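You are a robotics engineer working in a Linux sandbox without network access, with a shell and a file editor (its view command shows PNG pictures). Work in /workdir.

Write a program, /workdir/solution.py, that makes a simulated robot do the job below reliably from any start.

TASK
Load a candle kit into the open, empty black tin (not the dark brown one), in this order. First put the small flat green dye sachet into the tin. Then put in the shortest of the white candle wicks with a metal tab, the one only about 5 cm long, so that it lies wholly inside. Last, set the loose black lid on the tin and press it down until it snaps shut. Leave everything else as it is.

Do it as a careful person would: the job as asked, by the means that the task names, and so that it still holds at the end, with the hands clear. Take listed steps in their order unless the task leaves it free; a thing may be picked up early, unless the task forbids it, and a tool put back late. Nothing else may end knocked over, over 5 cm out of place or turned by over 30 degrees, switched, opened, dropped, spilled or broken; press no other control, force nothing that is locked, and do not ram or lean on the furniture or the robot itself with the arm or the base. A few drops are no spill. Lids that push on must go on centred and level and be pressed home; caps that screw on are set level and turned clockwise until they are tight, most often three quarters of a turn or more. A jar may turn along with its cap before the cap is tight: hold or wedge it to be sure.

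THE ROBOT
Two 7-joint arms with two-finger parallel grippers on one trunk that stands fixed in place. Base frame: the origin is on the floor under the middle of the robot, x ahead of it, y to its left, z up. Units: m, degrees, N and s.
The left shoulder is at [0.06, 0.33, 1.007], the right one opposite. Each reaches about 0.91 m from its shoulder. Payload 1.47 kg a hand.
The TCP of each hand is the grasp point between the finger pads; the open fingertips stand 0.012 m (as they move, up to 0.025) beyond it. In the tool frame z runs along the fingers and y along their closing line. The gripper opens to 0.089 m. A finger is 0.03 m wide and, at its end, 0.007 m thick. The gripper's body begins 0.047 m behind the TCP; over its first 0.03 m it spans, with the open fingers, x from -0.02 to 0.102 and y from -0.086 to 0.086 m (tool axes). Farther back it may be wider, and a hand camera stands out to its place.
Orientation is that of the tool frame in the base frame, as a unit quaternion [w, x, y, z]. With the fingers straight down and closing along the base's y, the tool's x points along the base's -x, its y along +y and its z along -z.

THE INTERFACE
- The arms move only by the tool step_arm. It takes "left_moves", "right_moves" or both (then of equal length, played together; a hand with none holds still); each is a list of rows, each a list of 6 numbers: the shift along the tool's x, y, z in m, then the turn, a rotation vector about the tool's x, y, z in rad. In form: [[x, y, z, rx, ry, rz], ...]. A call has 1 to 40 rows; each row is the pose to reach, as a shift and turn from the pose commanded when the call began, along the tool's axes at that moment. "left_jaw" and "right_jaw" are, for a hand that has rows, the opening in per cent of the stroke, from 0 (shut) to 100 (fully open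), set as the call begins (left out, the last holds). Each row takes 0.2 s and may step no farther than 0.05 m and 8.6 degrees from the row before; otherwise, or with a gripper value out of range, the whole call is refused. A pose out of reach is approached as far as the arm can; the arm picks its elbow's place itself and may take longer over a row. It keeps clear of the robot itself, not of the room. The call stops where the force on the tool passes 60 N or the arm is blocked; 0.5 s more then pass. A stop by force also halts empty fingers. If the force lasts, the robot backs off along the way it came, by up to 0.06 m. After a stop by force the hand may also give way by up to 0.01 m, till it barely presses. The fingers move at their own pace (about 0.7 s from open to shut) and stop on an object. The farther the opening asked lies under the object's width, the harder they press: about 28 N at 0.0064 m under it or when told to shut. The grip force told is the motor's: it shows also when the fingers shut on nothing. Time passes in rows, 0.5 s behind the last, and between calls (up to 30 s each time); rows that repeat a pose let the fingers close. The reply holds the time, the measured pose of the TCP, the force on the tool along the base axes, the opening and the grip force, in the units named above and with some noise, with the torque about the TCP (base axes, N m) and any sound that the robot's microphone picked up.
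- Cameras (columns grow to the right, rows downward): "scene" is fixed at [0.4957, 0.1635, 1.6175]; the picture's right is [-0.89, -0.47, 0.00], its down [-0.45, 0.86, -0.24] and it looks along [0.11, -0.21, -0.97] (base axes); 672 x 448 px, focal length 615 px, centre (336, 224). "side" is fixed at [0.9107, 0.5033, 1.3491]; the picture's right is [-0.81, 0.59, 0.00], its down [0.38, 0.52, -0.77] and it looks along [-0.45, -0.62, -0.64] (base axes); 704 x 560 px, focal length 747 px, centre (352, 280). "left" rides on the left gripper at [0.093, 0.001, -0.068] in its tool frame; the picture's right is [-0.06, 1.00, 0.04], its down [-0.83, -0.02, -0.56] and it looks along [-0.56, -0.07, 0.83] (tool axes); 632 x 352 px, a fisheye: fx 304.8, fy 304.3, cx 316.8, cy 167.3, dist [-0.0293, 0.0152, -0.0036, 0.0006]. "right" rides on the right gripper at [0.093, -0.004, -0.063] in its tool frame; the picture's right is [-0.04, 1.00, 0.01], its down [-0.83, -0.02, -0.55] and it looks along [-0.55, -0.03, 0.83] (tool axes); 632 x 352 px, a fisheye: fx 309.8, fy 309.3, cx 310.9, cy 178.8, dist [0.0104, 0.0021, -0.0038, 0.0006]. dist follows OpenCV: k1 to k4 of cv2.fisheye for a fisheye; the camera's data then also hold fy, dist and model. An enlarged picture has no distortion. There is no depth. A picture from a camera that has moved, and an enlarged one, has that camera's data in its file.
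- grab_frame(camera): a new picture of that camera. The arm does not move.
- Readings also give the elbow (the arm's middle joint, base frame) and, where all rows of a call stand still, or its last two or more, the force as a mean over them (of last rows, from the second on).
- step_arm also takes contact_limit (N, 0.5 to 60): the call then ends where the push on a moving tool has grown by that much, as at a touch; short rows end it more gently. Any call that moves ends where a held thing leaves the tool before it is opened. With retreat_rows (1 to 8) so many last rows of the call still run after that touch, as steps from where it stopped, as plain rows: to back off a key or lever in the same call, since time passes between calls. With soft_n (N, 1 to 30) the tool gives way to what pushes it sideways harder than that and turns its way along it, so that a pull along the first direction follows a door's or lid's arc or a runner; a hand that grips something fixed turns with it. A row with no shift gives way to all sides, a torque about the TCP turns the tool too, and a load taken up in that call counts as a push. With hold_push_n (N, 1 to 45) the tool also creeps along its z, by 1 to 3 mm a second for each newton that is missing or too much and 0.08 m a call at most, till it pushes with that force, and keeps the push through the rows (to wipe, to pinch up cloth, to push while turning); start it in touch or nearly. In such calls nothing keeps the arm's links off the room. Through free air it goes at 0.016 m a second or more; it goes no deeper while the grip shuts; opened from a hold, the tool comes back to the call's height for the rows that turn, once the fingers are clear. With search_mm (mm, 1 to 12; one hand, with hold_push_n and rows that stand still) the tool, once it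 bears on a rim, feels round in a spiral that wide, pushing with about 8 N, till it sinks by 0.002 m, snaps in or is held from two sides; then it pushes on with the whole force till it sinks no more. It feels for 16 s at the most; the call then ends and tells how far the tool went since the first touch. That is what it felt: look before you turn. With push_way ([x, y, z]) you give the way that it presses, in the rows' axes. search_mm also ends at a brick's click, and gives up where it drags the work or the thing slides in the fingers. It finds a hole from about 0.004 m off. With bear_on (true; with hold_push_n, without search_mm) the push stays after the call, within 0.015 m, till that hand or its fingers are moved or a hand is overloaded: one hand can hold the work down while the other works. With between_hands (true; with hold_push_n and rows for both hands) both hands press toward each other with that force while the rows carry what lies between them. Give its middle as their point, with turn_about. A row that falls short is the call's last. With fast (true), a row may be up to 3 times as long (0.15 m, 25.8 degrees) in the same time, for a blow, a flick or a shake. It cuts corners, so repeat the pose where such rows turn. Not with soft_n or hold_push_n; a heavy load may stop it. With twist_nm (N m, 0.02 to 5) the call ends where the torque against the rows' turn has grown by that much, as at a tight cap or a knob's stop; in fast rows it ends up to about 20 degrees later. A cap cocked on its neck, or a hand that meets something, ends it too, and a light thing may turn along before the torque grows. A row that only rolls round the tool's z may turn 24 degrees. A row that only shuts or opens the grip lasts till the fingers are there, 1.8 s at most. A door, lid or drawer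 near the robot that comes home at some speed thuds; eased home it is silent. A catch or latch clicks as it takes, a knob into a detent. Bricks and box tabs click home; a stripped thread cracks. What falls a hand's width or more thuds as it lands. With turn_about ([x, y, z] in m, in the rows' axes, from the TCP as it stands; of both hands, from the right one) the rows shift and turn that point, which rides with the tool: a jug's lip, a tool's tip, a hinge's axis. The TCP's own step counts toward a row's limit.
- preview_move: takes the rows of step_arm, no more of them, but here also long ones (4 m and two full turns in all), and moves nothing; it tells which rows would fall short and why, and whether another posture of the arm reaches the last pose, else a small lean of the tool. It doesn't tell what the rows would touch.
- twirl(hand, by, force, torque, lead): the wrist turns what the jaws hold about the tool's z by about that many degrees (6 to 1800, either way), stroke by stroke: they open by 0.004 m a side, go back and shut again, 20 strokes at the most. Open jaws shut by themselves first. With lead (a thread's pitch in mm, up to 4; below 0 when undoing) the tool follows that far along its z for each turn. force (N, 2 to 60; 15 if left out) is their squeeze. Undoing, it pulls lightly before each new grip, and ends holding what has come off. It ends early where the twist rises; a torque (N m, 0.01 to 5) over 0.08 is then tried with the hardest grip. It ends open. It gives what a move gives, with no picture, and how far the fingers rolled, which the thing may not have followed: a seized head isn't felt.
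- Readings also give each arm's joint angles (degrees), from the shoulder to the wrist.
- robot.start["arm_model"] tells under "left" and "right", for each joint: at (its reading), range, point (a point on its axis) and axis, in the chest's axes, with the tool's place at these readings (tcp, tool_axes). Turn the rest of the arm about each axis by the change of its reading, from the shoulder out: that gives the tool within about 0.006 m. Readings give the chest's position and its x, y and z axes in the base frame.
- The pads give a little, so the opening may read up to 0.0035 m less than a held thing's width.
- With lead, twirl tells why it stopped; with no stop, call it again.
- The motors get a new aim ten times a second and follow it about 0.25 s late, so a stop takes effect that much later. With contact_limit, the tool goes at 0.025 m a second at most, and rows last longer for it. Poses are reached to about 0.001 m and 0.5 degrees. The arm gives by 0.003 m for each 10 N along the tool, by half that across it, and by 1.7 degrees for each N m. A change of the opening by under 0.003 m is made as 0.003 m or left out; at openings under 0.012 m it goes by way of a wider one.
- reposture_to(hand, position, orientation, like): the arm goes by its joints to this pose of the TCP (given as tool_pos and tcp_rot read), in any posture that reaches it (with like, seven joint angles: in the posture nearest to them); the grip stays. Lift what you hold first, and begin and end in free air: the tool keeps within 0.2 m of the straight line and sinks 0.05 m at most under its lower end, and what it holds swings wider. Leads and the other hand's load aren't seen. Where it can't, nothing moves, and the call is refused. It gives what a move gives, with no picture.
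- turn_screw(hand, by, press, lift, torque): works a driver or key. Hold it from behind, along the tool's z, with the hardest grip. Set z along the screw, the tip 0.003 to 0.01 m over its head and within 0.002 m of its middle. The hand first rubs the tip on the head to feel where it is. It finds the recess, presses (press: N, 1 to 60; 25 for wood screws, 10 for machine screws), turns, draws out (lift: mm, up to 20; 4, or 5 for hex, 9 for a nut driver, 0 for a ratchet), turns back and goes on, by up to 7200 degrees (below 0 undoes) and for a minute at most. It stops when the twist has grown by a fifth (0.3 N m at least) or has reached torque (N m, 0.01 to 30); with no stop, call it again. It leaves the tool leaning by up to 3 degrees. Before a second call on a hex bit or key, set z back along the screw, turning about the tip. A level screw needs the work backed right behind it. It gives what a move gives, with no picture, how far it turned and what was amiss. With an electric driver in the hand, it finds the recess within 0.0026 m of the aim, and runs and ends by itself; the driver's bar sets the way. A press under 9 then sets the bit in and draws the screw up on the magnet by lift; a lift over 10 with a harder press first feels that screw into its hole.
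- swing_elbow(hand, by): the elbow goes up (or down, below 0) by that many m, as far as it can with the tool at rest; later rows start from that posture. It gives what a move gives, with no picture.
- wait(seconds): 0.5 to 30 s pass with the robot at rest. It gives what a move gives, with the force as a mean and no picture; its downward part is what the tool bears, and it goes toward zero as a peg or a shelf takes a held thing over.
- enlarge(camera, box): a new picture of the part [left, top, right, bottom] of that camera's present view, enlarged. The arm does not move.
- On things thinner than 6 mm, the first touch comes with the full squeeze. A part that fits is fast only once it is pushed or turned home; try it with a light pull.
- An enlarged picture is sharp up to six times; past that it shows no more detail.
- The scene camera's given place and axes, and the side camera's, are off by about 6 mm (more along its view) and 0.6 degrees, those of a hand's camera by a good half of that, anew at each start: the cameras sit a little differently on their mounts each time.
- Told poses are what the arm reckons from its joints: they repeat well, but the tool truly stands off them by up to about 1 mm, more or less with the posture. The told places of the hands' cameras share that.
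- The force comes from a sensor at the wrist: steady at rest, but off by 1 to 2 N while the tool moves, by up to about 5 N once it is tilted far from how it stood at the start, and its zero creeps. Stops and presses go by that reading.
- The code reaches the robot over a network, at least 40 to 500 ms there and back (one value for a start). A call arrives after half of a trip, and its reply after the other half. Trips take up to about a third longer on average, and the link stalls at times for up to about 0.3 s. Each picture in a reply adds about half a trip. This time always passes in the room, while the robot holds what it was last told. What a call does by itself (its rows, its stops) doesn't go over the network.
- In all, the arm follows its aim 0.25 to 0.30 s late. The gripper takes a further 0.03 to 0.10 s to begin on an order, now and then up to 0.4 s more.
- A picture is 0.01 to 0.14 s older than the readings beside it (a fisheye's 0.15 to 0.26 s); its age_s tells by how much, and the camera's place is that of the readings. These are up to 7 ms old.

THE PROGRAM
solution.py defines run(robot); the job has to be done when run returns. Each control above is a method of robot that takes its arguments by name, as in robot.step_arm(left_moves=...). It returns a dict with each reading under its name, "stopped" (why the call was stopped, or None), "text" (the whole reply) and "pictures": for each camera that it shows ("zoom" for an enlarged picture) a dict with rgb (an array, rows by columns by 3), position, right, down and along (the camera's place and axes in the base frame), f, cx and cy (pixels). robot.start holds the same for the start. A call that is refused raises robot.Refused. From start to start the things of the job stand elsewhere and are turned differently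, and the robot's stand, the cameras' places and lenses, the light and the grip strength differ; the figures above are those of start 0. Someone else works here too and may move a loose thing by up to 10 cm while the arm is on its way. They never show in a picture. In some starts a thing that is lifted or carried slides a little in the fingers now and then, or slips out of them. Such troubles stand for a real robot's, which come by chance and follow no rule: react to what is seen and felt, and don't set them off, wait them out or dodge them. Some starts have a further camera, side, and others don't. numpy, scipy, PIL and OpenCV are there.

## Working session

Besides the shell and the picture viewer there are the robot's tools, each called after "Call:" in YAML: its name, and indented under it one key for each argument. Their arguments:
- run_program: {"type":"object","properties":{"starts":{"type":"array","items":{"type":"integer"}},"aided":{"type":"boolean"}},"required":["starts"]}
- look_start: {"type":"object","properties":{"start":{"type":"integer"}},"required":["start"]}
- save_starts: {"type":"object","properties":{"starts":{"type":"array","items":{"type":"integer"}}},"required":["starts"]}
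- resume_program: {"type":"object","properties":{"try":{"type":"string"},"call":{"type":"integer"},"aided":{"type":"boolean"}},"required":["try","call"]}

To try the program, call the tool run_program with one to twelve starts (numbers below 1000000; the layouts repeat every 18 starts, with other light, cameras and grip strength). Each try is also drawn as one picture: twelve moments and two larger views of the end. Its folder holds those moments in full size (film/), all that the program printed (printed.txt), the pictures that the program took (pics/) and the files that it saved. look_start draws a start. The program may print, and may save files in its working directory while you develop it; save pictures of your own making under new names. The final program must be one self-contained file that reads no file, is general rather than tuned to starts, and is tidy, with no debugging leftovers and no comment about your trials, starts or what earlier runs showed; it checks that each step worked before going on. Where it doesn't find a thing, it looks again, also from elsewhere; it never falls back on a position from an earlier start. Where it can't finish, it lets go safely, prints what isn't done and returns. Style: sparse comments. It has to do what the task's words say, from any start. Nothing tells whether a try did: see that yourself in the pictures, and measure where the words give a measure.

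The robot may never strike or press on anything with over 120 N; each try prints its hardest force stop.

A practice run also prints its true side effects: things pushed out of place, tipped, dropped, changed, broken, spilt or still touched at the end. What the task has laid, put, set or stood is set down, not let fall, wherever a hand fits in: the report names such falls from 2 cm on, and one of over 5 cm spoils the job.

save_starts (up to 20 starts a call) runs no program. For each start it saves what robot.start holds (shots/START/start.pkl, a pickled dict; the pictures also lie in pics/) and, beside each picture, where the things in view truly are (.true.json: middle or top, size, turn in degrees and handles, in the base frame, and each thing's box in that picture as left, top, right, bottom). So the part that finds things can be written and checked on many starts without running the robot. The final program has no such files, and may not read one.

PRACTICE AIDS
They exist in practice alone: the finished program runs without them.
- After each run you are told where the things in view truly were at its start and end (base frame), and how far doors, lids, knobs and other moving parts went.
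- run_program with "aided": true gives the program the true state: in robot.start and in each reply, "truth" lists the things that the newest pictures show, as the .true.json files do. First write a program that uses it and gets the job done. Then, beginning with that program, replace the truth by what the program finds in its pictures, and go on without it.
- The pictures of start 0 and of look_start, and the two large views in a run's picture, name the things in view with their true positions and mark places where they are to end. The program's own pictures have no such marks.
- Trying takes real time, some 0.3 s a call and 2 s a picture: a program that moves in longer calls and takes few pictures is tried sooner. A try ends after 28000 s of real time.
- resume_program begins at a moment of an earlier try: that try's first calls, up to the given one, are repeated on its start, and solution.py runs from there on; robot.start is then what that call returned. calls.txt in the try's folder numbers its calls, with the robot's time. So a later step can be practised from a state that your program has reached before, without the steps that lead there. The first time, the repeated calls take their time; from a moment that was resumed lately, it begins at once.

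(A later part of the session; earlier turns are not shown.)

```bash
cd /workdir && wc -l dev/main.py && sed -n 1,420p dev/main.py
```

```text
1132 dev/main.py
"""Loads a candle kit: the dye sachet and the short wick go into the black tin, then its lid is pressed shut."""
import itertools
from dataclasses import dataclass, replace

import cv2
import numpy as np
from scipy import ndimage, sparse
from scipy.optimize import least_squares
from scipy.spatial.transform import Rotation

UP = np.array([0.0, 0.0, 1.0])
LEVEL = 1 - UP
STROKE = 0.0889
REACH = 0.88
WORKSPACE = np.array([[0.2, -1.1], [1.0, 1.1]])
ELBOW_UP = [-12, -30, 0, 135, 0, 74, 0]
ATTEMPTS = 8

# Outlines, as (radius, height) circles, and full heights, in units of the thing's radius.
OUTLINE = {"tin": [(1, 0.8), (0.958, 1.08)], "lid": [(1, 0.03), (0.965, 0.27), (0.943, 0.335)]}
HEIGHT = {"tin": 1.11, "lid": 0.35, "wick": 0.5, "sachet": 0.15}


class Stuck(Exception):
    pass


# ---------------------------------------------------------------- geometry

def unit(v):
    return v / np.linalg.norm(v, axis=-1, keepdims=True)


def apart(a, b):
    return np.linalg.norm((a - b)[..., :2], axis=-1)


def heading(v):
    return np.degrees(np.arctan2(v[1], v[0]))


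def toward(yaw):
    yaw = np.radians(yaw)
    return np.stack([np.cos(yaw), np.sin(yaw), 0 * yaw], -1)


def ring(middle, radius, count=36):
    return middle + radius * toward(np.linspace(0, 360, count, endpoint=False))


def grid(low, high, cell, z):
    x, y = np.meshgrid(np.arange(low[0], high[0], cell), np.arange(low[1], high[1], cell))
    return np.dstack([x, y, np.full_like(x, z)])


def fingertip(opening, x=0.0):
    """A point of the tool frame, level with the fingers' ends."""
    beyond = np.interp(opening, [0, 0.013, 0.027, 0.045, 0.062, 0.076, 0.089],
                       [0.0241, 0.0248, 0.0248, 0.0235, 0.0204, 0.0169, 0.0121])
    return np.array([x, 0, beyond])


def outside_hand(points, opening):
    """How far points of the tool frame lie outside the hand's envelope."""
    x, y, back = points[:, 0], np.abs(points[:, 1]), fingertip(opening)[2] - points[:, 2]
    side = opening / 2 + np.interp(back, [0.005, 0.007, 0.042, 0.066], [0.007, 0.012, 0.019, 0.048])
    front = np.interp(-points[:, 2], [0.02, 0.046, 0.047], [0.016, 0.025, 0.11])
    rear = np.interp(back, [0.045, 0.07, 0.09, 0.105], [0.016, 0.025, 0.03, 0.06])
    return np.max([y - side, x - front, -x - rear, -back], 0)


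@dataclass
class Pose:
    """A TCP pose: the camera's side faces `yaw`, and the fingers lean that way from straight down by `tilt`."""
    pos: np.ndarray
    yaw: float
    tilt: float

    @classmethod
    def putting(cls, tool_point, place, yaw, tilt):
        return cls(place - cls(place, yaw, tilt).rot @ tool_point, yaw, tilt)

    @property
    def rot(self):
        return Rotation.from_euler("ZXY", [self.yaw, 180, self.tilt], degrees=True).as_matrix()

    def __add__(self, shift):
        return replace(self, pos=self.pos + shift)

    def at(self, tool_points):
        return self.pos + tool_points @ self.rot.T

    def back(self, distance):
        return self + -distance * self.rot[:, 2]

    def steps_to(self, other, count):
        steps = np.linspace([*self.pos, self.yaw, self.tilt], [*other.pos, other.yaw, other.tilt], count + 1)
        return [Pose(step[:3], *step[3:]) for step in steps[1:]]


@dataclass
class Thing:
    """`pos` is the middle of the underside, `size` the length or diameter; it falls toward `yaw` by `slope`."""
    kind: str
    pos: np.ndarray
    size: float
    score: float
    yaw: float = 0.0
    width: float = 0.0
    slope: float = 0.0

    @property
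    def radius(self):
        return self.size / 2

    @property
    def top(self):
        return self.pos + HEIGHT[self.kind] * self.radius * UP


@dataclass
class Grasp:
    """At `pose` the fingers end level with the thing's underside, which lies at the tool's `point`."""
    thing: Thing
    pose: Pose
    point: np.ndarray
    opening: float
    closing: float
    cost: float


# ---------------------------------------------------------------- pictures

def blur(image, sigma):
    return cv2.GaussianBlur(image, (0, 0), sigma)


def undistort(picture):
    """A hand camera's fisheye picture as a pinhole one, with the open fingers marked as hidden."""
    lens = np.array([[picture["f"], 0, picture["cx"]], [0, picture["fy"], picture["cy"]], [0, 0, 1]])
    flat = np.array([[330.0, 0, 399.5], [0, 330, 239.5], [0, 0, 1]])
    maps = cv2.fisheye.initUndistortRectifyMap(lens, np.array(picture["dist"], float), np.eye(3), flat,
                                               (800, 480), cv2.CV_32FC1)
    rgb = cv2.remap(picture["rgb"], *maps, cv2.INTER_CUBIC, borderMode=cv2.BORDER_REPLICATE)
    rows, columns = np.indices(rgb.shape[:2])
    across, below = np.abs(columns - 399.5) / 330, (rows - 239.5) / 330
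    fingers = (below > 0.1) & (across > 0.24) & (across < 0.42 + 0.9 * below)
    hidden = fingers | (maps[1] < 0) | (maps[1] > len(picture["rgb"]) - 1)
    return dict(picture, rgb=rgb, f=330.0, cx=400, cy=240, hidden=hidden)


class View:
    """A pinhole picture with its camera; `mount` corrects the camera's told pose."""

    def __init__(self, picture, mount=np.zeros(6)):
        self.rgb, self.f, self.hidden = picture["rgb"], picture["f"], picture.get("hidden", False)
        self.centre = np.array([picture["cx"], picture["cy"]]) - 0.5
        told = Rotation.from_matrix([picture[key] for key in ("right", "down", "along")])
        self.axes = (Rotation.from_rotvec(mount[3:]) * told).as_matrix()
        self.pos = picture["position"] + mount[:3] @ self.axes

    def project(self, points):
        v = (points - self.pos) @ self.axes.T
        return v[..., :2] / np.maximum(v[..., 2:], 1e-3) * self.f + self.centre

    def rays(self, pixels):
        return unit(np.c_[(pixels - self.centre) / self.f, np.ones(len(pixels))] @ self.axes)

    def sample(self, points, image=None):
        """The picture's values at a 2-D array of points, NaN where it doesn't show them."""
        image = (self.rgb if image is None else image).astype(np.float32)
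        image[self.hidden] = np.nan
        return cv2.remap(image, self.project(points).astype(np.float32), None, cv2.INTER_LINEAR,
                         borderValue=(np.nan,) * 4)


class Plan:
    """A view redrawn to scale on a level plane: columns run along x, rows along y."""

    def __init__(self, view, z, cell=None):
        self.cell = cell or np.clip((view.pos[2] - z) / view.f, 0.0003, 0.0008)
        coarse = grid(*WORKSPACE, 0.01, z)
        shown = coarse[np.isfinite(view.sample(coarse)[..., 0]), :2]
        shown = shown if len(shown) else WORKSPACE[:1]
        self.low = shown.min(0) - 0.01
        rgb = view.sample(grid(self.low, shown.max(0) + 0.01, self.cell, z))
        self.seen = ndimage.binary_erosion(np.isfinite(rgb[..., 0]))
        self.rgb = np.nan_to_num(rgb)

    def filter(self, image, operation, radius):
        disc = cv2.getStructuringElement(cv2.MORPH_ELLIPSE, (2 * round(radius / self.cell) + 1,) * 2)
        return cv2.morphologyEx(image, operation, disc)

    def patches(self, mask, shortest, longest):
        """For each wholly seen patch of about that extent: its cells, the cells round it, and its points."""
        count, labels, stats, _ = cv2.connectedComponentsWithStats(mask.astype(np.uint8))
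        sides, margin = stats[:, 2:4] * self.cell, round(0.01 / self.cell)
        for label in np.flatnonzero((np.hypot(*sides.T) > shortest) & (sides.max(1) < longest) & (np.arange(count) > 0)):
            left, top, width, height, _ = stats[label]
            corner = np.maximum([top - margin, left - margin], 0)
            patch = labels[corner[0]:top + height + margin, corner[1]:left + width + margin] == label
            gap = ndimage.distance_transform_edt(~ndimage.binary_fill_holes(patch)) * self.cell
            inside, around = np.argwhere(gap == 0) + corner, np.argwhere((gap > 0.003) & (gap < 0.007)) + corner
            if len(around) and self.seen[tuple((np.argwhere(gap < 0.004) + corner).T)].all():
                yield tuple(inside.T), tuple(around.T), self.low + self.cell * inside[:, ::-1]


# ---------------------------------------------------------------- surveying

def tracks(pictures):
    """Features seen in three or more pictures: picture index, pixel and track number of each sighting."""
    sift = cv2.SIFT_create(1200, contrastThreshold=0.012, enable_precise_upscale=True)
    found = [sift.detectAndCompute(cv2.cvtColor(p["rgb"], cv2.COLOR_RGB2GRAY), None) for p in pictures]
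    pixel = np.array([key.pt for keys, _ in found for key in keys])
    owner = np.array([i for i, (keys, _) in enumerate(found) for _ in keys])
    first, views, links = np.searchsorted(owner, range(len(found))), [View(p) for p in pictures], []
    for i, j in itertools.combinations(np.flatnonzero(np.bincount(owner) > 1), 2):
        pairs = cv2.BFMatcher().knnMatch(found[i][1], found[j][1], k=2)
        a, b = np.array([(m.queryIdx + first[i], m.trainIdx + first[j]) for m, n in pairs
                         if m.distance < 0.75 * n.distance], int).reshape(-1, 2).T
        normal = unit(np.cross(views[i].rays(pixel[a]), views[j].rays(pixel[b])))
        meet = np.abs(normal @ (views[i].pos - views[j].pos)) < 0.015
        links.append(np.c_[a, b][meet & (np.linalg.norm(pixel[a] - pixel[b], axis=1) > 3)])
    links = np.concatenate(links)
    graph = sparse.coo_matrix((np.ones(len(links)), links.T), (len(pixel),) * 2)
    track = sparse.csgraph.connected_components(graph, directed=False)[1]
    keep = np.bincount(np.unique(np.c_[track, owner], axis=0)[:, 0])[track] >= 3
    return owner[keep], pixel[keep], np.unique(track[keep], return_inverse=True)[1]


def calibrate(pictures):
    """The mounting error of a hand camera: the one with which its pictures agree best."""
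    owner, pixel, track = tracks(pictures)
    spread = np.r_[[0.003] * 3, [0.006] * 3]

    def misses(mount):
        origin, ray = np.zeros((2, len(pixel), 3))
        for i, picture in enumerate(pictures):
            view = View(picture, mount)
            origin[owner == i], ray[owner == i] = view.pos, view.rays(pixel[owner == i])
        across = np.eye(3) - ray[:, :, None] * ray[:, None, :]
        a, b = np.tile(1e-9 * np.eye(3), (track.max() + 1, 1, 1)), np.zeros((track.max() + 1, 3, 1))
        np.add.at(a, track, across)
        np.add.at(b, track, across @ origin[..., None])
        points = np.linalg.solve(a, b)[..., 0]
        return (across @ unit(points[track] - origin)[..., None])[..., 0]

    mount = np.zeros(6)
    for limit in (0.03, 0.006, 0.003):
        good = ndimage.maximum(np.linalg.norm(misses(mount), axis=1), track, track) < limit
        mount = spread * least_squares(lambda x: np.r_[misses(x * spread)[good].ravel() / 0.002, x],
                                       mount / spread, loss="soft_l1").x
    return mount


def table_height(views, middle):
    """The height at which the views agree best on the table's faint grain, or None if they don't agree."""
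    grains = []
    for view in views:
        grey = view.rgb.mean(2, np.float32)
        grain = blur(np.log(grey + 25), 1.5) - blur(np.log(grey + 25), 4)
        faint = ndimage.maximum_filter(np.abs(grain), 17) < 0.032
        grains.append(grain * faint * (grey > 0.6 * np.median(grey)))
    heights = middle[2] + np.arange(-0.2, 0.2, 0.002)
    points, agreement = grid(middle - 0.3, middle + 0.3, 0.003, 0), []
    for height in heights:
        samples = np.nan_to_num([view.sample(points + height * UP, grain) for view, grain in zip(views, grains)])
        agreement.append((samples.sum(0) ** 2).sum() / ((samples ** 2).sum() + 1e-9) - 1)
    return heights[np.argmax(agreement)] if max(agreement) > 0.5 else None


def relief(views, middle):
    """Points on the edges and markings of whatever stands on the table, by a sweep over heights."""
    details = []
    for view in views:
        image = np.log(view.rgb.astype(np.float32) + 25)
        detail = blur(image, 0.8) - blur(image, 2.5)
        details.append(detail / np.sqrt(blur((detail ** 2).sum(2), 4) + 0.012 ** 2)[..., None])
    heights = middle[2] + np.arange(-0.006, 0.13, 0.002)
    points, agreement = grid(middle - 0.28, middle + 0.28, 0.0013, 0), []
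    for height in heights:
        samples = np.array([view.sample(points + height * UP, detail) for view, detail in zip(views, details)])
        count = np.isfinite(samples[..., 0]).sum(0)
        samples[~np.isfinite(samples)] = 0
        own, total = np.einsum("vijc,vijc->ij", samples, samples), samples.sum(0)
        shared = blur(np.einsum("ijc,ijc->ij", total, total) - own, 2.5)
        agreement.append((shared / (count - 1).clip(2) / (blur(own, 2.5) + 0.15 * count.clip(4)))[::2, ::2])
    agreement = np.array(agreement)
    peak = (agreement > 0.5) & (agreement >= ndimage.maximum_filter1d(agreement, 15, axis=0))
    backed = ndimage.uniform_filter(peak.astype(np.float32), 5) > 10 / 5 ** 3
    level, row, column = np.nonzero(peak & backed & (heights > middle[2] + 0.007)[:, None, None])
    return points[2 * row, 2 * column] + heights[level, None] * UP


def bare_table(view, places):
    """The picture's pixels that have the colour which prevails round the given places."""
    samples = view.sample(np.array([ring(place, 0.05) for place in places])).reshape(-1, 3)
    samples = samples[np.isfinite(samples[:, 0])]
    if not len(samples):
        return np.full(view.rgb.shape[:2], np.nan)
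    table, rgb = np.median(samples, 0) + 5, blur(view.rgb, 1) + 5.0
    hue = table / table.sum()
    off = np.linalg.norm(rgb / rgb.sum(2, keepdims=True) - hue, axis=2)
    return (off < 0.55 * np.linalg.norm(hue - 1 / 3)) & (rgb.sum(2) > 0.55 * table.sum())


# ---------------------------------------------------------------- finding things

def distinct(things):
    kept = []
    for thing in sorted(things, key=lambda thing: -thing.score):
        if all(apart(thing.pos, other.pos) > 0.02 for other in kept):
            kept.append(thing)
    return kept


def find_discs(view, z, kind):
    """Black discs of the size of the tin and its lid, taken for `kind` and to stand at height z."""
    plan = Plan(view, z + 0.03 * HEIGHT[kind], 0.0015)
    value = plan.rgb.max(2)
    around = cv2.dilate(cv2.medianBlur(value.astype(np.uint8), 15), np.ones((55, 55))) + 1.0
    black = np.clip((0.36 - value / around) / 0.12, 0, 1) * plan.seen
    other = (1 - black) * plan.seen * (value > 30)
    distance = np.hypot(*np.mgrid[-32:33, -32:33]) * plan.cell

    def share(image, inner, outer):
        band = ((distance >= inner) & (distance < outer)).astype(np.float32)
        return cv2.filter2D(image.astype(np.float32), -1, band / band.sum(), borderType=cv2.BORDER_CONSTANT)

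    radii = np.arange(0.025, 0.043, 0.0015)
    scores = np.array([share(black, r - 0.012, r - 0.001) ** 2 * share(other, r + 0.002, r + 0.007) for r in radii])
    neutral = share(np.abs(plan.rgb[..., 0] - plan.rgb[..., 2]) < 14, 0.018, 0.027) > 0.5
    score = scores.max(0)
    peaks = np.argwhere((score > 0.38) & (score >= ndimage.maximum_filter(score, 9)) & neutral)
    return distinct(Thing(kind, np.r_[plan.low + plan.cell * np.array([column, row]), z],
                          2 * radii[scores[:, row, column].argmax()], score[row, column]) for row, column in peaks)


def fit_round(view, thing, shift=0.005, rise=0.0, growth=0.003, lean=0.0, band=0.008):
    """Fits the tin or lid to its outline, within about these bounds; the score is the share of it that is seen."""
    step = 0.5 * np.linalg.norm(thing.top - view.pos) / view.f
    radii = thing.radius + np.arange(-band - 0.008, band + 0.012, step)
    points = np.stack([ring(thing.top, radius, 120) for radius in radii], 1)
    rays = unit(points - view.pos)
    brightening = np.nan_to_num(ndimage.gaussian_filter1d(view.sample(points, view.rgb.max(2)), 2, axis=1, order=1))
    spread = np.array([shift, shift, rise, growth, lean, lean])

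    def beyond(rays, x):
        change = x * spread
        radius, axis = thing.radius + change[3], unit(np.r_[change[4:], 1] + thing.slope * toward(thing.yaw))
        reach, gaps = rays / (rays @ axis)[..., None], []
        for size, height in OUTLINE[thing.kind]:
            middle = thing.pos + change[:3] + axis * height * radius - view.pos
            gaps.append(np.linalg.norm(reach * (middle @ axis) - middle, axis=-1) - size * radius)
        return np.min(gaps, 0)

    x = np.zeros(6)
    for width in (band, band / 2, max(0.0015, 4 * step)):
        near = brightening * (np.abs(beyond(rays, x)) < width)
        edge = rays[np.arange(len(rays)), near.argmax(1)][near.max(1) > 3]
        x = least_squares(lambda x: np.r_[beyond(edge, x) / max(width / 8, step), x], x, loss="cauchy").x
    score = (np.abs(beyond(edge, x)) < max(0.0005, 2 * step)).sum() / len(rays)
    return replace(thing, pos=thing.pos + (x * spread)[:3], size=thing.size + 2 * x[3] * growth, score=score)


def fit_leaning(view, tin, lid):
    """The best fit of the lid as leaning on the tin's rim, with one edge on the table."""
    fits = []
    for yaw, slant in itertools.product(range(0, 360, 15), np.radians([26, 35, 46])):
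        foot = tin.radius + (tin.top[2] - tin.pos[2] - 0.01 / np.cos(slant)) / np.tan(slant)
        pos = tin.pos + (foot - lid.radius * np.cos(slant)) * toward(yaw) + lid.radius * np.sin(slant) * UP
        fits.append(fit_round(view, replace(lid, pos=pos, yaw=yaw, slope=np.tan(slant)), growth=0.0005, lean=0.08))
    return max(fits, key=lambda fit: fit.score)


def find_sachets(view, z):
    """Filled rectangles of some 3 cm that are greener than what lies round them."""
    plan = Plan(view, z + 0.002)
    rgb, found = blur(plan.rgb, 0.0005 / plan.cell) + 5, []
    for share, lowest in ((rgb[..., 1] / rgb.sum(2), 0.34), (rgb[..., 1] / rgb[..., :2].sum(2), 0.42)):
        share = plan.filter(plan.filter(share, cv2.MORPH_CLOSE, 0.001), cv2.MORPH_OPEN, 0.002)
        for level in lowest + np.arange(0, 0.13, 0.01):
            for inside, around, points in plan.patches(share > level, 0.03, 0.06):
                middle, sides, yaw = cv2.minAreaRect(points.astype(np.float32))
                fill = len(points) * plan.cell ** 2 / np.prod(np.add(sides, plan.cell))
                red, green, blue = np.median(rgb[inside], 0)
                contrast = min(np.median(share[inside]) - level, level - np.percentile(share[around], 70))
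                if (min(sides) > 0.02 and 0.026 < max(sides) < 0.046 and fill > 0.75 and contrast > 0.008
                        and 0.82 < green / red < 1.2 and blue < 0.78 * green and green > 40):
                    found.append(Thing("sachet", np.r_[middle, z], max(sides), contrast * fill ** 4,
                                       yaw + 90 * (sides[1] > sides[0]), min(sides)))
    return distinct(found)


def find_wicks(view, z):
    """Thin pale lines of some 5 cm with both ends free."""
    plan = Plan(view, z + 0.003)
    rgb, found = np.log(blur(plan.rgb, max(0.0004 / plan.cell, 1.1)) + 30), []
    ridge = plan.filter(rgb[..., 1:].min(2) - 0.6 * rgb[..., 0], cv2.MORPH_TOPHAT, 0.0035)
    for level in 0.035 * 1.4 ** np.arange(8):
        for inside, around, points in plan.patches(ridge > level, 0.033, 0.064):
            axes = np.linalg.svd(points - points.mean(0), full_matrices=False)[2]
            along, across = axes @ (points - points.mean(0)).T
            curve = np.polyfit(along, across, 2)
            length, width, bow = np.ptp(along), 4 * np.median(np.abs(across - np.polyval(curve, along))), abs(curve[0])
            clutter = np.percentile(np.abs(rgb[around] - np.median(rgb[around], 0)).max(1), 80)
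            contrast = min(np.median(ridge[inside]) - level, level - np.percentile(ridge[around], 97))
            score = contrast / (clutter + 0.05) ** 2 * np.exp(-((length - 0.048) / 0.02) ** 2) * min(1, 0.2 + bow / 6)
            _, green, blue = colour = np.median(plan.rgb[inside], 0)
            white = green > 0.85 * blue and (plan.cell > 0.0004 or colour.min() > 0.55 * colour.max())
            if white and 0.033 < length < 0.064 and width < 0.005 and bow < 13 and score > 0.25:
                middle = points.mean(0) + axes[0] * (along.min() + along.max()) / 2
                found.append(Thing("wick", np.r_[middle, z], length, score, heading(axes[0])))
    return distinct(found)


def find(kind, view, z):
    if kind in OUTLINE:
        return find_discs(view, z, kind)
    return find_sachets(view, z) if kind == "sachet" else find_wicks(view, z)
```

```bash
cd /workdir && sed -n 420,800p dev/main.py
```

```text
    return find_sachets(view, z) if kind == "sachet" else find_wicks(view, z)


def contents(view, tin):
    """What shows inside a round outline: the green area, and the points of the longest pale line."""
    cell = 0.0004
    points = grid(tin.pos - 1.2 * tin.radius, tin.pos + 1.2 * tin.radius, cell, tin.pos[2] + 0.007)
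    _, green, blue = blur(np.nan_to_num(view.sample(points)), 1.2).transpose(2, 0, 1)
    within = apart(points, tin.pos) < 0.93 * tin.radius
    dye = within & (green - blue > np.percentile((green - blue)[within], 20) + 8)
    ridge = cv2.morphologyEx(np.log(blue + 10), cv2.MORPH_TOPHAT, cv2.getStructuringElement(cv2.MORPH_ELLIPSE, (15, 15)))
    labels, count = ndimage.label(ndimage.binary_opening(within & (ridge > 0.22) & (blue > 0.55 * green), np.ones((3, 3))))
    lines = [points[labels == label + 1] for label in range(count)]
    return dye.sum() * cell ** 2, max(lines, key=extent, default=tin.pos[None])


def extent(points):
    return 2 * cv2.minEnclosingCircle(points[:, :2].astype(np.float32))[1]


# ---------------------------------------------------------------- the arms

class Arm:
    """One arm with its hand camera. `pose` is where it was last told to go."""

    def __init__(self, robot, name):
        self.robot, self.name, self.reply, self.sounds = robot, name, robot.start, ""
        self.shoulder = np.add(robot.start["chest position"], robot.start["arm_model"][name]["point"][0])
        self.lens, self.mount = robot.start["pictures"][name], None
        pos, rot = self.measured()
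        camera = View(self.lens)
        self.eye, self.eye_axes = (camera.pos - pos) @ rot, camera.axes @ rot
        rest = np.array([0.38, 0.4 * np.sign(self.shoulder[1]), pos[2]])
        self.rest = Pose(rest, self.facing(rest), 0)
        self.pose = self.rot = None

    def read(self, key):
        return np.array(self.reply[f"{self.name}_{key}"])

    def measured(self):
        return self.read("tool_pos"), Rotation.from_quat(np.roll(self.read("tcp_rot"), -1)).as_matrix()

    def where(self, tool_points):
        pos, rot = self.measured()
        return pos + tool_points @ rot.T

    def in_tool(self, place):
        pos, rot = self.measured()
        return (place - pos) @ rot

    def facing(self, place):
        return heading(place - self.shoulder)

    def slack(self, pose):
        """How much farther the wrist could be from the shoulder at this pose."""
        axis = pose.rot[:, 2]
        wrist = pose.pos - 0.247 * axis - self.shoulder
        return 0.649 - np.hypot(wrist @ axis, np.linalg.norm(np.cross(wrist, axis)) - 0.076)

    def upright(self, tool_point, place, tilt=0):
        """The pose that puts a tool point at a place, leaning out no more than the reach calls for."""
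        poses = [Pose.putting(tool_point, place, self.facing(place), t) for t in range(tilt, 42, 2)]
        return next((pose for pose in poses if self.slack(pose) > 0.015), poses[-1])

    def viewpoint(self, place, yaw, tilt):
        pose = Pose.putting(self.eye, place, yaw, tilt)
        while self.slack(pose) < 0.02 and apart(pose.pos, self.shoulder) > 0.3:
            pose += -0.01 * toward(self.facing(pose.pos))
        return pose

    def park(self):
        if self.pose is self.rest:
            return
        if self.pose is not None:
            self.move(self.pose + ((self.rest.pos[2] - 0.05 - self.pose.pos[2]) * UP - 0.08 * toward(self.facing(self.pose.pos))))
        turn = np.roll(Rotation.from_matrix(self.rest.rot).as_quat(), 1)
        self.reply = self.robot.reposture_to(hand=self.name, position=self.rest.pos.tolist(),
                                             orientation=turn.tolist(), like=ELBOW_UP)
        self.pose, self.rot = self.rest, self.rest.rot

    def move(self, goal, opening=None, step=0.04, settle=0, **options):
        """Goes straight to the goal and tells whether it got there."""
        turn = np.hypot(goal.yaw - self.pose.yaw, goal.tilt - self.pose.tilt)
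        if turn > 120:
            return all(self.move(pose, opening, step, settle, **options) for pose in self.pose.steps_to(goal, 2))
        start, distance = self.pose, np.linalg.norm(goal.pos - self.pose.pos)
        poses = start.steps_to(goal, int(np.clip(np.ceil(max(distance / step, turn / 7)), 1, 40 - settle))) + [goal] * settle
        options[f"{self.name}_moves"] = [
            np.r_[(pose.pos - start.pos) @ self.rot, Rotation.from_matrix(self.rot.T @ pose.rot).as_rotvec()].tolist()
            for pose in poses]
        if opening is not None:
            options[f"{self.name}_jaw"] = float(np.clip(100 * opening / STROKE, 0, 100))
        self.reply = self.robot.step_arm(**options)
        self.sounds += str(self.reply.get("heard", ""))
        if not self.reply["stopped"] and "out of reach" not in self.reply["text"]:
            self.pose, self.rot = goal, goal.rot
            return True
        self.adopt_measured_pose()
        return False

    def adopt_measured_pose(self):
        pos, self.rot = self.measured()
        yaw = self.pose.yaw + (heading(self.rot[:, 0]) - self.pose.yaw + 180) % 360 - 180
        self.pose = Pose(pos, yaw, np.degrees(np.arcsin(self.rot[2, 0])))

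    def shove(self, way):
        """Pushes that way as hard as the arm can, then backs off."""
        self.move(self.pose, settle=11, hold_push_n=45, push_way=(way @ self.rot).tolist())
        self.move(self.pose + -0.05 * way, step=0.002, settle=3)
        self.adopt_measured_pose()

    def ease(self, goal, step=0.002, force=3):
        return self.move(goal, step=step, contact_limit=force)

    def set_jaws(self, opening):
        self.move(self.pose, opening, settle=4)

    def wide_view(self):
        return undistort(self.robot.grab_frame(camera=self.name)["pictures"][self.name])

    def enlarged(self, middle, half):
        size = np.array(self.lens["rgb"].shape[1::-1])
        half = min(half, size[1] / 2)
        middle = np.clip(middle, half, size - half)
        box = np.r_[middle - half, middle + half].round().astype(int).tolist()
        return self.robot.enlarge(camera=self.name, box=box)["pictures"]["zoom"]

    def view_of(self, place, radius):
        v = self.eye_axes @ (self.in_tool(place) - self.eye)
        distance, f = np.linalg.norm(v), self.lens["f"]
        middle = unit(v[:2]) * np.arccos(v[2] / distance) * f + [self.lens["cx"], self.lens["cy"]]
        return View(self.enlarged(middle, np.arctan(radius / distance) * f), self.mount)


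# ---------------------------------------------------------------- the job

class Job:
    def __init__(self, robot):
        self.robot = robot
        self.arms = [Arm(robot, "left"), Arm(robot, "right")]
        self.overhead = min(arm.rest.pos[2] for arm in self.arms) + 0.06
        self.middle = np.array([0.65, 0, self.overhead - 0.36])
        self.clutter, self.ground = np.zeros((0, 3)), []
        self.known, self.seen_by, self.view, self.held = {}, {}, None, None
        self.chance = np.random.default_rng(0)

    @property
    def table(self):
        return self.middle[2]

    def set_table(self, z):
        for thing in self.known.values():
            thing.pos = thing.pos + (z - self.table) * UP
        self.middle[2] = z

    # ---- looking

    def fixed_views(self):
        self.arm.park()
        for name in ("scene", "side"):
            if name in self.robot.start["pictures"]:
                yield View(self.robot.grab_frame(camera=name)["pictures"][name])

    def sweeping_views(self):
        for aside, ahead in itertools.product((0, 0.2, -0.2), (-0.08, 0.1)):
            place = np.r_[self.middle[:2] + [ahead, aside], self.overhead]
            self.use(min(self.arms, key=lambda arm: apart(arm.shoulder, place) - 0.15 * (arm is self.arm)), place)
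            self.travel(self.arm.viewpoint(place, self.arm.facing(place), 30), STROKE)
            yield View(self.arm.wide_view(), self.arm.mount)

    def sightings(self, kind, view, within=0.45):
        return [thing for thing in find(kind, view, self.table) if apart(thing.pos, self.middle) < within
                and min(apart(thing.pos, arm.shoulder) for arm in self.arms) < REACH]

    def take_stock(self):
        for arm in self.arms:
            arm.park()
        for view in self.fixed_views():
            things = [thing for kind, count in (("lid", 2), ("sachet", 1), ("wick", 1))
                      for thing in self.sightings(kind, view, np.inf)[:count]]
            if things:
                self.middle = np.median([thing.pos for thing in things], 0)
            if len(things) > 2:
                break
        places = np.array([thing.pos for thing in things if apart(thing.pos, self.middle) < 0.35] or [self.middle])
        self.use(min(self.arms, key=lambda arm: apart(places, arm.shoulder).max()), *places)

    def use(self, arm, *places):
        if arm is not self.arm:
            self.arm.park()
            self.arm = arm
        if arm.mount is None:
            self.survey(np.array([*places, *(thing.pos for thing in self.known.values())]))

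    def survey(self, places):
        """Calibrates the hand's camera and maps the table from six viewpoints."""
        arm, wide, narrow = self.arm, [], []
        middle = (places.min(0) + places.max(0)) / 2 * LEVEL
        yaw = arm.facing(middle)
        for onward in (0.05, 0.12, -0.03):
            for ahead, aside, turn, tilt in ((0, 0.09, 70, 15), (0, 0.07, 0, 34), (-0.08, 0, 0, 42),
                                             (0.05, 0, 0, 34), (0, -0.07, 0, 34), (0, -0.09, -70, 15)):
                place = middle + (onward + ahead) * toward(yaw) + aside * toward(yaw + 90) + self.overhead * UP
                arm.move(arm.viewpoint(place, yaw + turn, tilt), STROKE, settle=4)
                wide.append(arm.wide_view())
                narrow.append(arm.enlarged([arm.lens["cx"], arm.lens["cy"]], np.inf))
            arm.mount = calibrate(narrow)
            z = table_height([View(picture, arm.mount) for picture in narrow], middle + self.table * UP)
            if z is not None:
                break
        else:
            raise Stuck("the table's height could not be measured")
        if not self.ground:
            self.set_table(z)
        views = [View(picture, arm.mount) for picture in wide]
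        self.clutter = np.r_[self.clutter, relief(views, middle + 0.03 * toward(yaw) + self.table * UP)]
        self.ground += [(view, bare_table(view, places * LEVEL + self.table * UP)) for view in views]
        for thing in self.known.values():
            self.remember(thing)

    def remember(self, thing):
        self.known[thing.kind] = thing
        own = (apart(self.clutter, thing.pos) < thing.radius + 0.009) & (self.clutter[:, 2] < thing.top[2] + 0.01)
        self.clutter = self.clutter[~own]

    def look_down(self, place, offset=0.0):
        arm, yaw = self.arm, self.arm.facing(place)
        self.travel(arm.viewpoint(place * LEVEL + (self.table + 0.23) * UP - offset * toward(yaw), yaw, 28), STROKE)
        return arm.view_of(place, 0.085)

    def measure(self, view, guess):
        things = find(guess.kind, view, guess.pos[2])
        if guess.kind in OUTLINE:
            things = [fit for fit in (fit_round(view, disc) for disc in things) if fit.score > 0.4]
        things = [thing for thing in things if apart(thing.pos, guess.pos) < 0.05]
        return max(things, key=lambda thing: thing.score, default=None)

    def confirm(self, thing):
        """Looks from aside: what isn't at the height it is taken for, as the lid for the tin, then seems to shift."""
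        arm = self.arm
        self.travel(arm.pose + 0.08 * toward(arm.facing(thing.pos) + 100))
        view = arm.view_of(thing.pos, 0.085)
        if thing.kind in OUTLINE:
            again = fit_round(view, thing)
            return again.score > 0.35 and apart(again.pos, thing.pos) < 0.0035
        again = self.measure(view, thing)
        return again is not None and apart(again.pos, thing.pos) < 0.007

    def inspect(self, guess):
        for offset in (0, 0.06):
            view = self.look_down(guess.pos, offset)
            thing = self.measure(view, guess)
            if thing and apart(thing.pos, guess.pos) > 0.025:
                view = self.look_down(thing.pos, offset)
                thing = self.measure(view, thing)
            if thing:
                self.view, last = view, self.known.get(thing.kind)
                familiar = last and apart(thing.pos, last.pos) < 0.02
                return thing if familiar or self.confirm(thing) else None

    def guesses(self, kind):
        if kind in self.known:
            yield self.known[kind]
        else:
            agreed = [thing for view, _ in self.ground[-5:-1] for thing in self.sightings(kind, view)]
            yield from distinct(replace(thing, score=self.likelihood(thing, agreed)) for thing in agreed)[:1]
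        for view in itertools.chain(self.fixed_views(), self.sweeping_views(), self.fixed_views()):
            yield from self.sightings(kind, view)[:3]

    def likelihood(self, thing, sightings):
        support = sum(other.score for other in sightings if apart(other.pos, thing.pos) < 0.015)
        if thing.kind in OUTLINE:
            heights = self.clutter[apart(self.clutter, thing.pos) < thing.radius + 0.005, 2] - self.table
            if (np.sum(np.abs(heights - 0.032) < 0.011) > 40) != (thing.kind == "tin"):
                support *= 0.1
        return support

    def locate(self, kind):
        """Finds a thing and measures it from close by, with the arm that suits it."""
        for guess in self.guesses(kind):
            taken = [thing.pos for other, thing in self.known.items() if other in OUTLINE and other != kind]
            if guess is not self.known.get(kind) and any(apart(guess.pos, pos) < 0.025 for pos in taken):
                continue
            self.use(min(self.arms, key=lambda arm: self.effort(arm, guess)), guess.pos)
            thing = self.inspect(guess)
            if thing:
                self.seen_by[kind] = self.arm
                self.remember(thing)
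                return thing
        raise Stuck(f"the {kind} was not found")

    # ---- planning

    def walls(self, skip):
        rounds = [thing for kind, thing in self.known.items() if kind in OUTLINE and kind != skip]
        rings = [ring(place, thing.radius) for thing in rounds for place in np.linspace(thing.pos, thing.top, 3)]
        return np.reshape(rings, (-1, 3))

    def hemmed_in(self, grasp):
        points = (self.walls(grasp.thing.kind) - grasp.pose.pos) @ grasp.pose.rot
        return np.any(outside_hand(points, grasp.opening) < 0)

    def crowding(self, poses, opening, skip):
        """How much of what stands on the table lies in the way of the hand and its load."""
        points, total = np.r_[self.clutter, self.walls(skip)], 0
        for pose in poses:
            gap = outside_hand((points - pose.pos) @ pose.rot, opening)
            if self.held:
                load = pose.at(self.held.point)
                beside = apart(points, load) - self.held.thing.radius
                gap = np.minimum(gap, np.maximum(beside, np.abs(points[:, 2] - load[2] - 0.006) - 0.008))
            total += np.clip(1 - gap / 0.003, 0, 3).sum()
        return total

    def covered(self, points):
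        """The share of these places at which something other than bare table was seen."""
        points = (points * LEVEL + self.table * UP).reshape(1, -1, 3)
        votes = np.concatenate([view.sample(points, bare) for view, bare in self.ground])
        return np.mean(np.nansum(votes, 0) < 0.6 * np.isfinite(votes).sum(0))

    def strain(self, arm, pose):
        turn = abs(pose.yaw - arm.facing(pose.pos))
        return np.interp(arm.slack(pose), [-1, 0, 0.006, 0.025], [1000, 30, 1, 0]) + np.interp(turn, [30, 95, 115], [0, 0.5, 30])

    def grasps(self, arm, thing):
        if thing.kind == "sachet":
            ways = [(turn, tilt, -0.012, span, span + 0.009, 0.4 * span, cost + abs(tilt - 25) / 10)
                    for turns, span, cost in (((90, 270), thing.size, 0), ((0, 180), thing.width, 1))
                    for turn in turns for tilt in (18, 25, 32)]
        elif thing.kind == "wick":
            ways = [(turn, tilt, 0, 0.005, opening, 0, tilt / 8 + (opening < 0.02) / 2)
                    for turn in (0, 180) for tilt in (0, 8, 15) for opening in (0.016, 0.024)]
        else:
            ways = [(turn, tilt, -0.011, thing.size, thing.size + 0.014, thing.size - 0.009, abs(tilt - 28) / 12)
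                    for turn in range(0, 360, 12) for tilt in (28, 34, 40)]
        facing = arm.facing(thing.pos)
        for turn, tilt, x, span, opening, closing, cost in ways:
            yaw = facing + (thing.yaw + turn - facing + 180) % 360 - 180
            if abs(yaw - facing) < 115:
                pose = Pose.putting(fingertip(span, x), thing.pos, yaw, tilt)
                pose += (thing.pos - pose.at(fingertip(span, -0.0155))) * UP
                if thing.kind == "sachet":  # A hand turned across the arm rolls as it bears on the table.
                    cost += max(abs(yaw - facing) - 35, 0) / 12
                yield Grasp(thing, pose, (thing.pos - pose.pos) @ pose.rot, opening, closing, cost + self.strain(arm, pose))

    def effort(self, arm, thing):
        change = 0.8 * (arm is not self.arm)
        if thing.kind == "tin":
            return change + 20 * max(apart(thing.pos, arm.shoulder) - 0.82, 0)
        at_tin = arm.upright(fingertip(0), self.known["tin"].pos, 14 if thing.kind == "wick" else 26)
        lean = max(at_tin.tilt - 14, 0) / 3 if thing.kind == "wick" else 0
        return change + min(grasp.cost for grasp in self.grasps(arm, thing)) + self.strain(arm, at_tin) + lean

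    def hindrance(self, grasp):
        pad = grid([-0.018, grasp.opening / 2 - 0.002], [0.019, grasp.opening / 2 + 0.01], 0.003, fingertip(grasp.opening)[2])
        footing = self.covered(grasp.pose.at(np.r_[pad, pad * [1, -1, 1]]))
        crowding = self.crowding([grasp.pose], grasp.opening, grasp.thing.kind)
        return 8 * footing + crowding / 15 + 3 * self.hemmed_in(grasp)

    def travel(self, goal, opening=None):
        """Goes up, across and down to the goal, by the lowest way that is clear."""
        arm, start = self.arm, self.arm.pose
        width = max(arm.read("gripper_width"), opening or 0)
        skip = self.held and self.held.thing.kind

        def route(extra, retreat):
            height = goal.pos[2] + extra
            lifted = start + (max(height - start.pos[2], 0) * UP - retreat * toward(start.yaw))
            return [start, lifted, goal + extra * UP, goal]

        def cost(way):
            corners = route(*way)
            poses = [pose for a, b in zip(corners, corners[1:])
                     for pose in a.steps_to(b, int(np.ceil(np.linalg.norm(a.pos - b.pos) / 0.015)))]
            return max(self.crowding(poses, width, skip), 15) + 300 * sum(way) + 1000 * (min(map(arm.slack, corners[1:])) < 0)

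        corners = route(*min(itertools.product((0, 0.02, 0.045, 0.08), (0, 0.025, 0.06)), key=cost))
        stops = [b for a, b in zip(corners, corners[1:]) if np.linalg.norm(a.pos - b.pos) > 0.008][:-1] + [goal]
        return all(arm.move(pose, opening, 0.015 if self.held else 0.04, 4 * (pose is goal)) for pose in stops)
```

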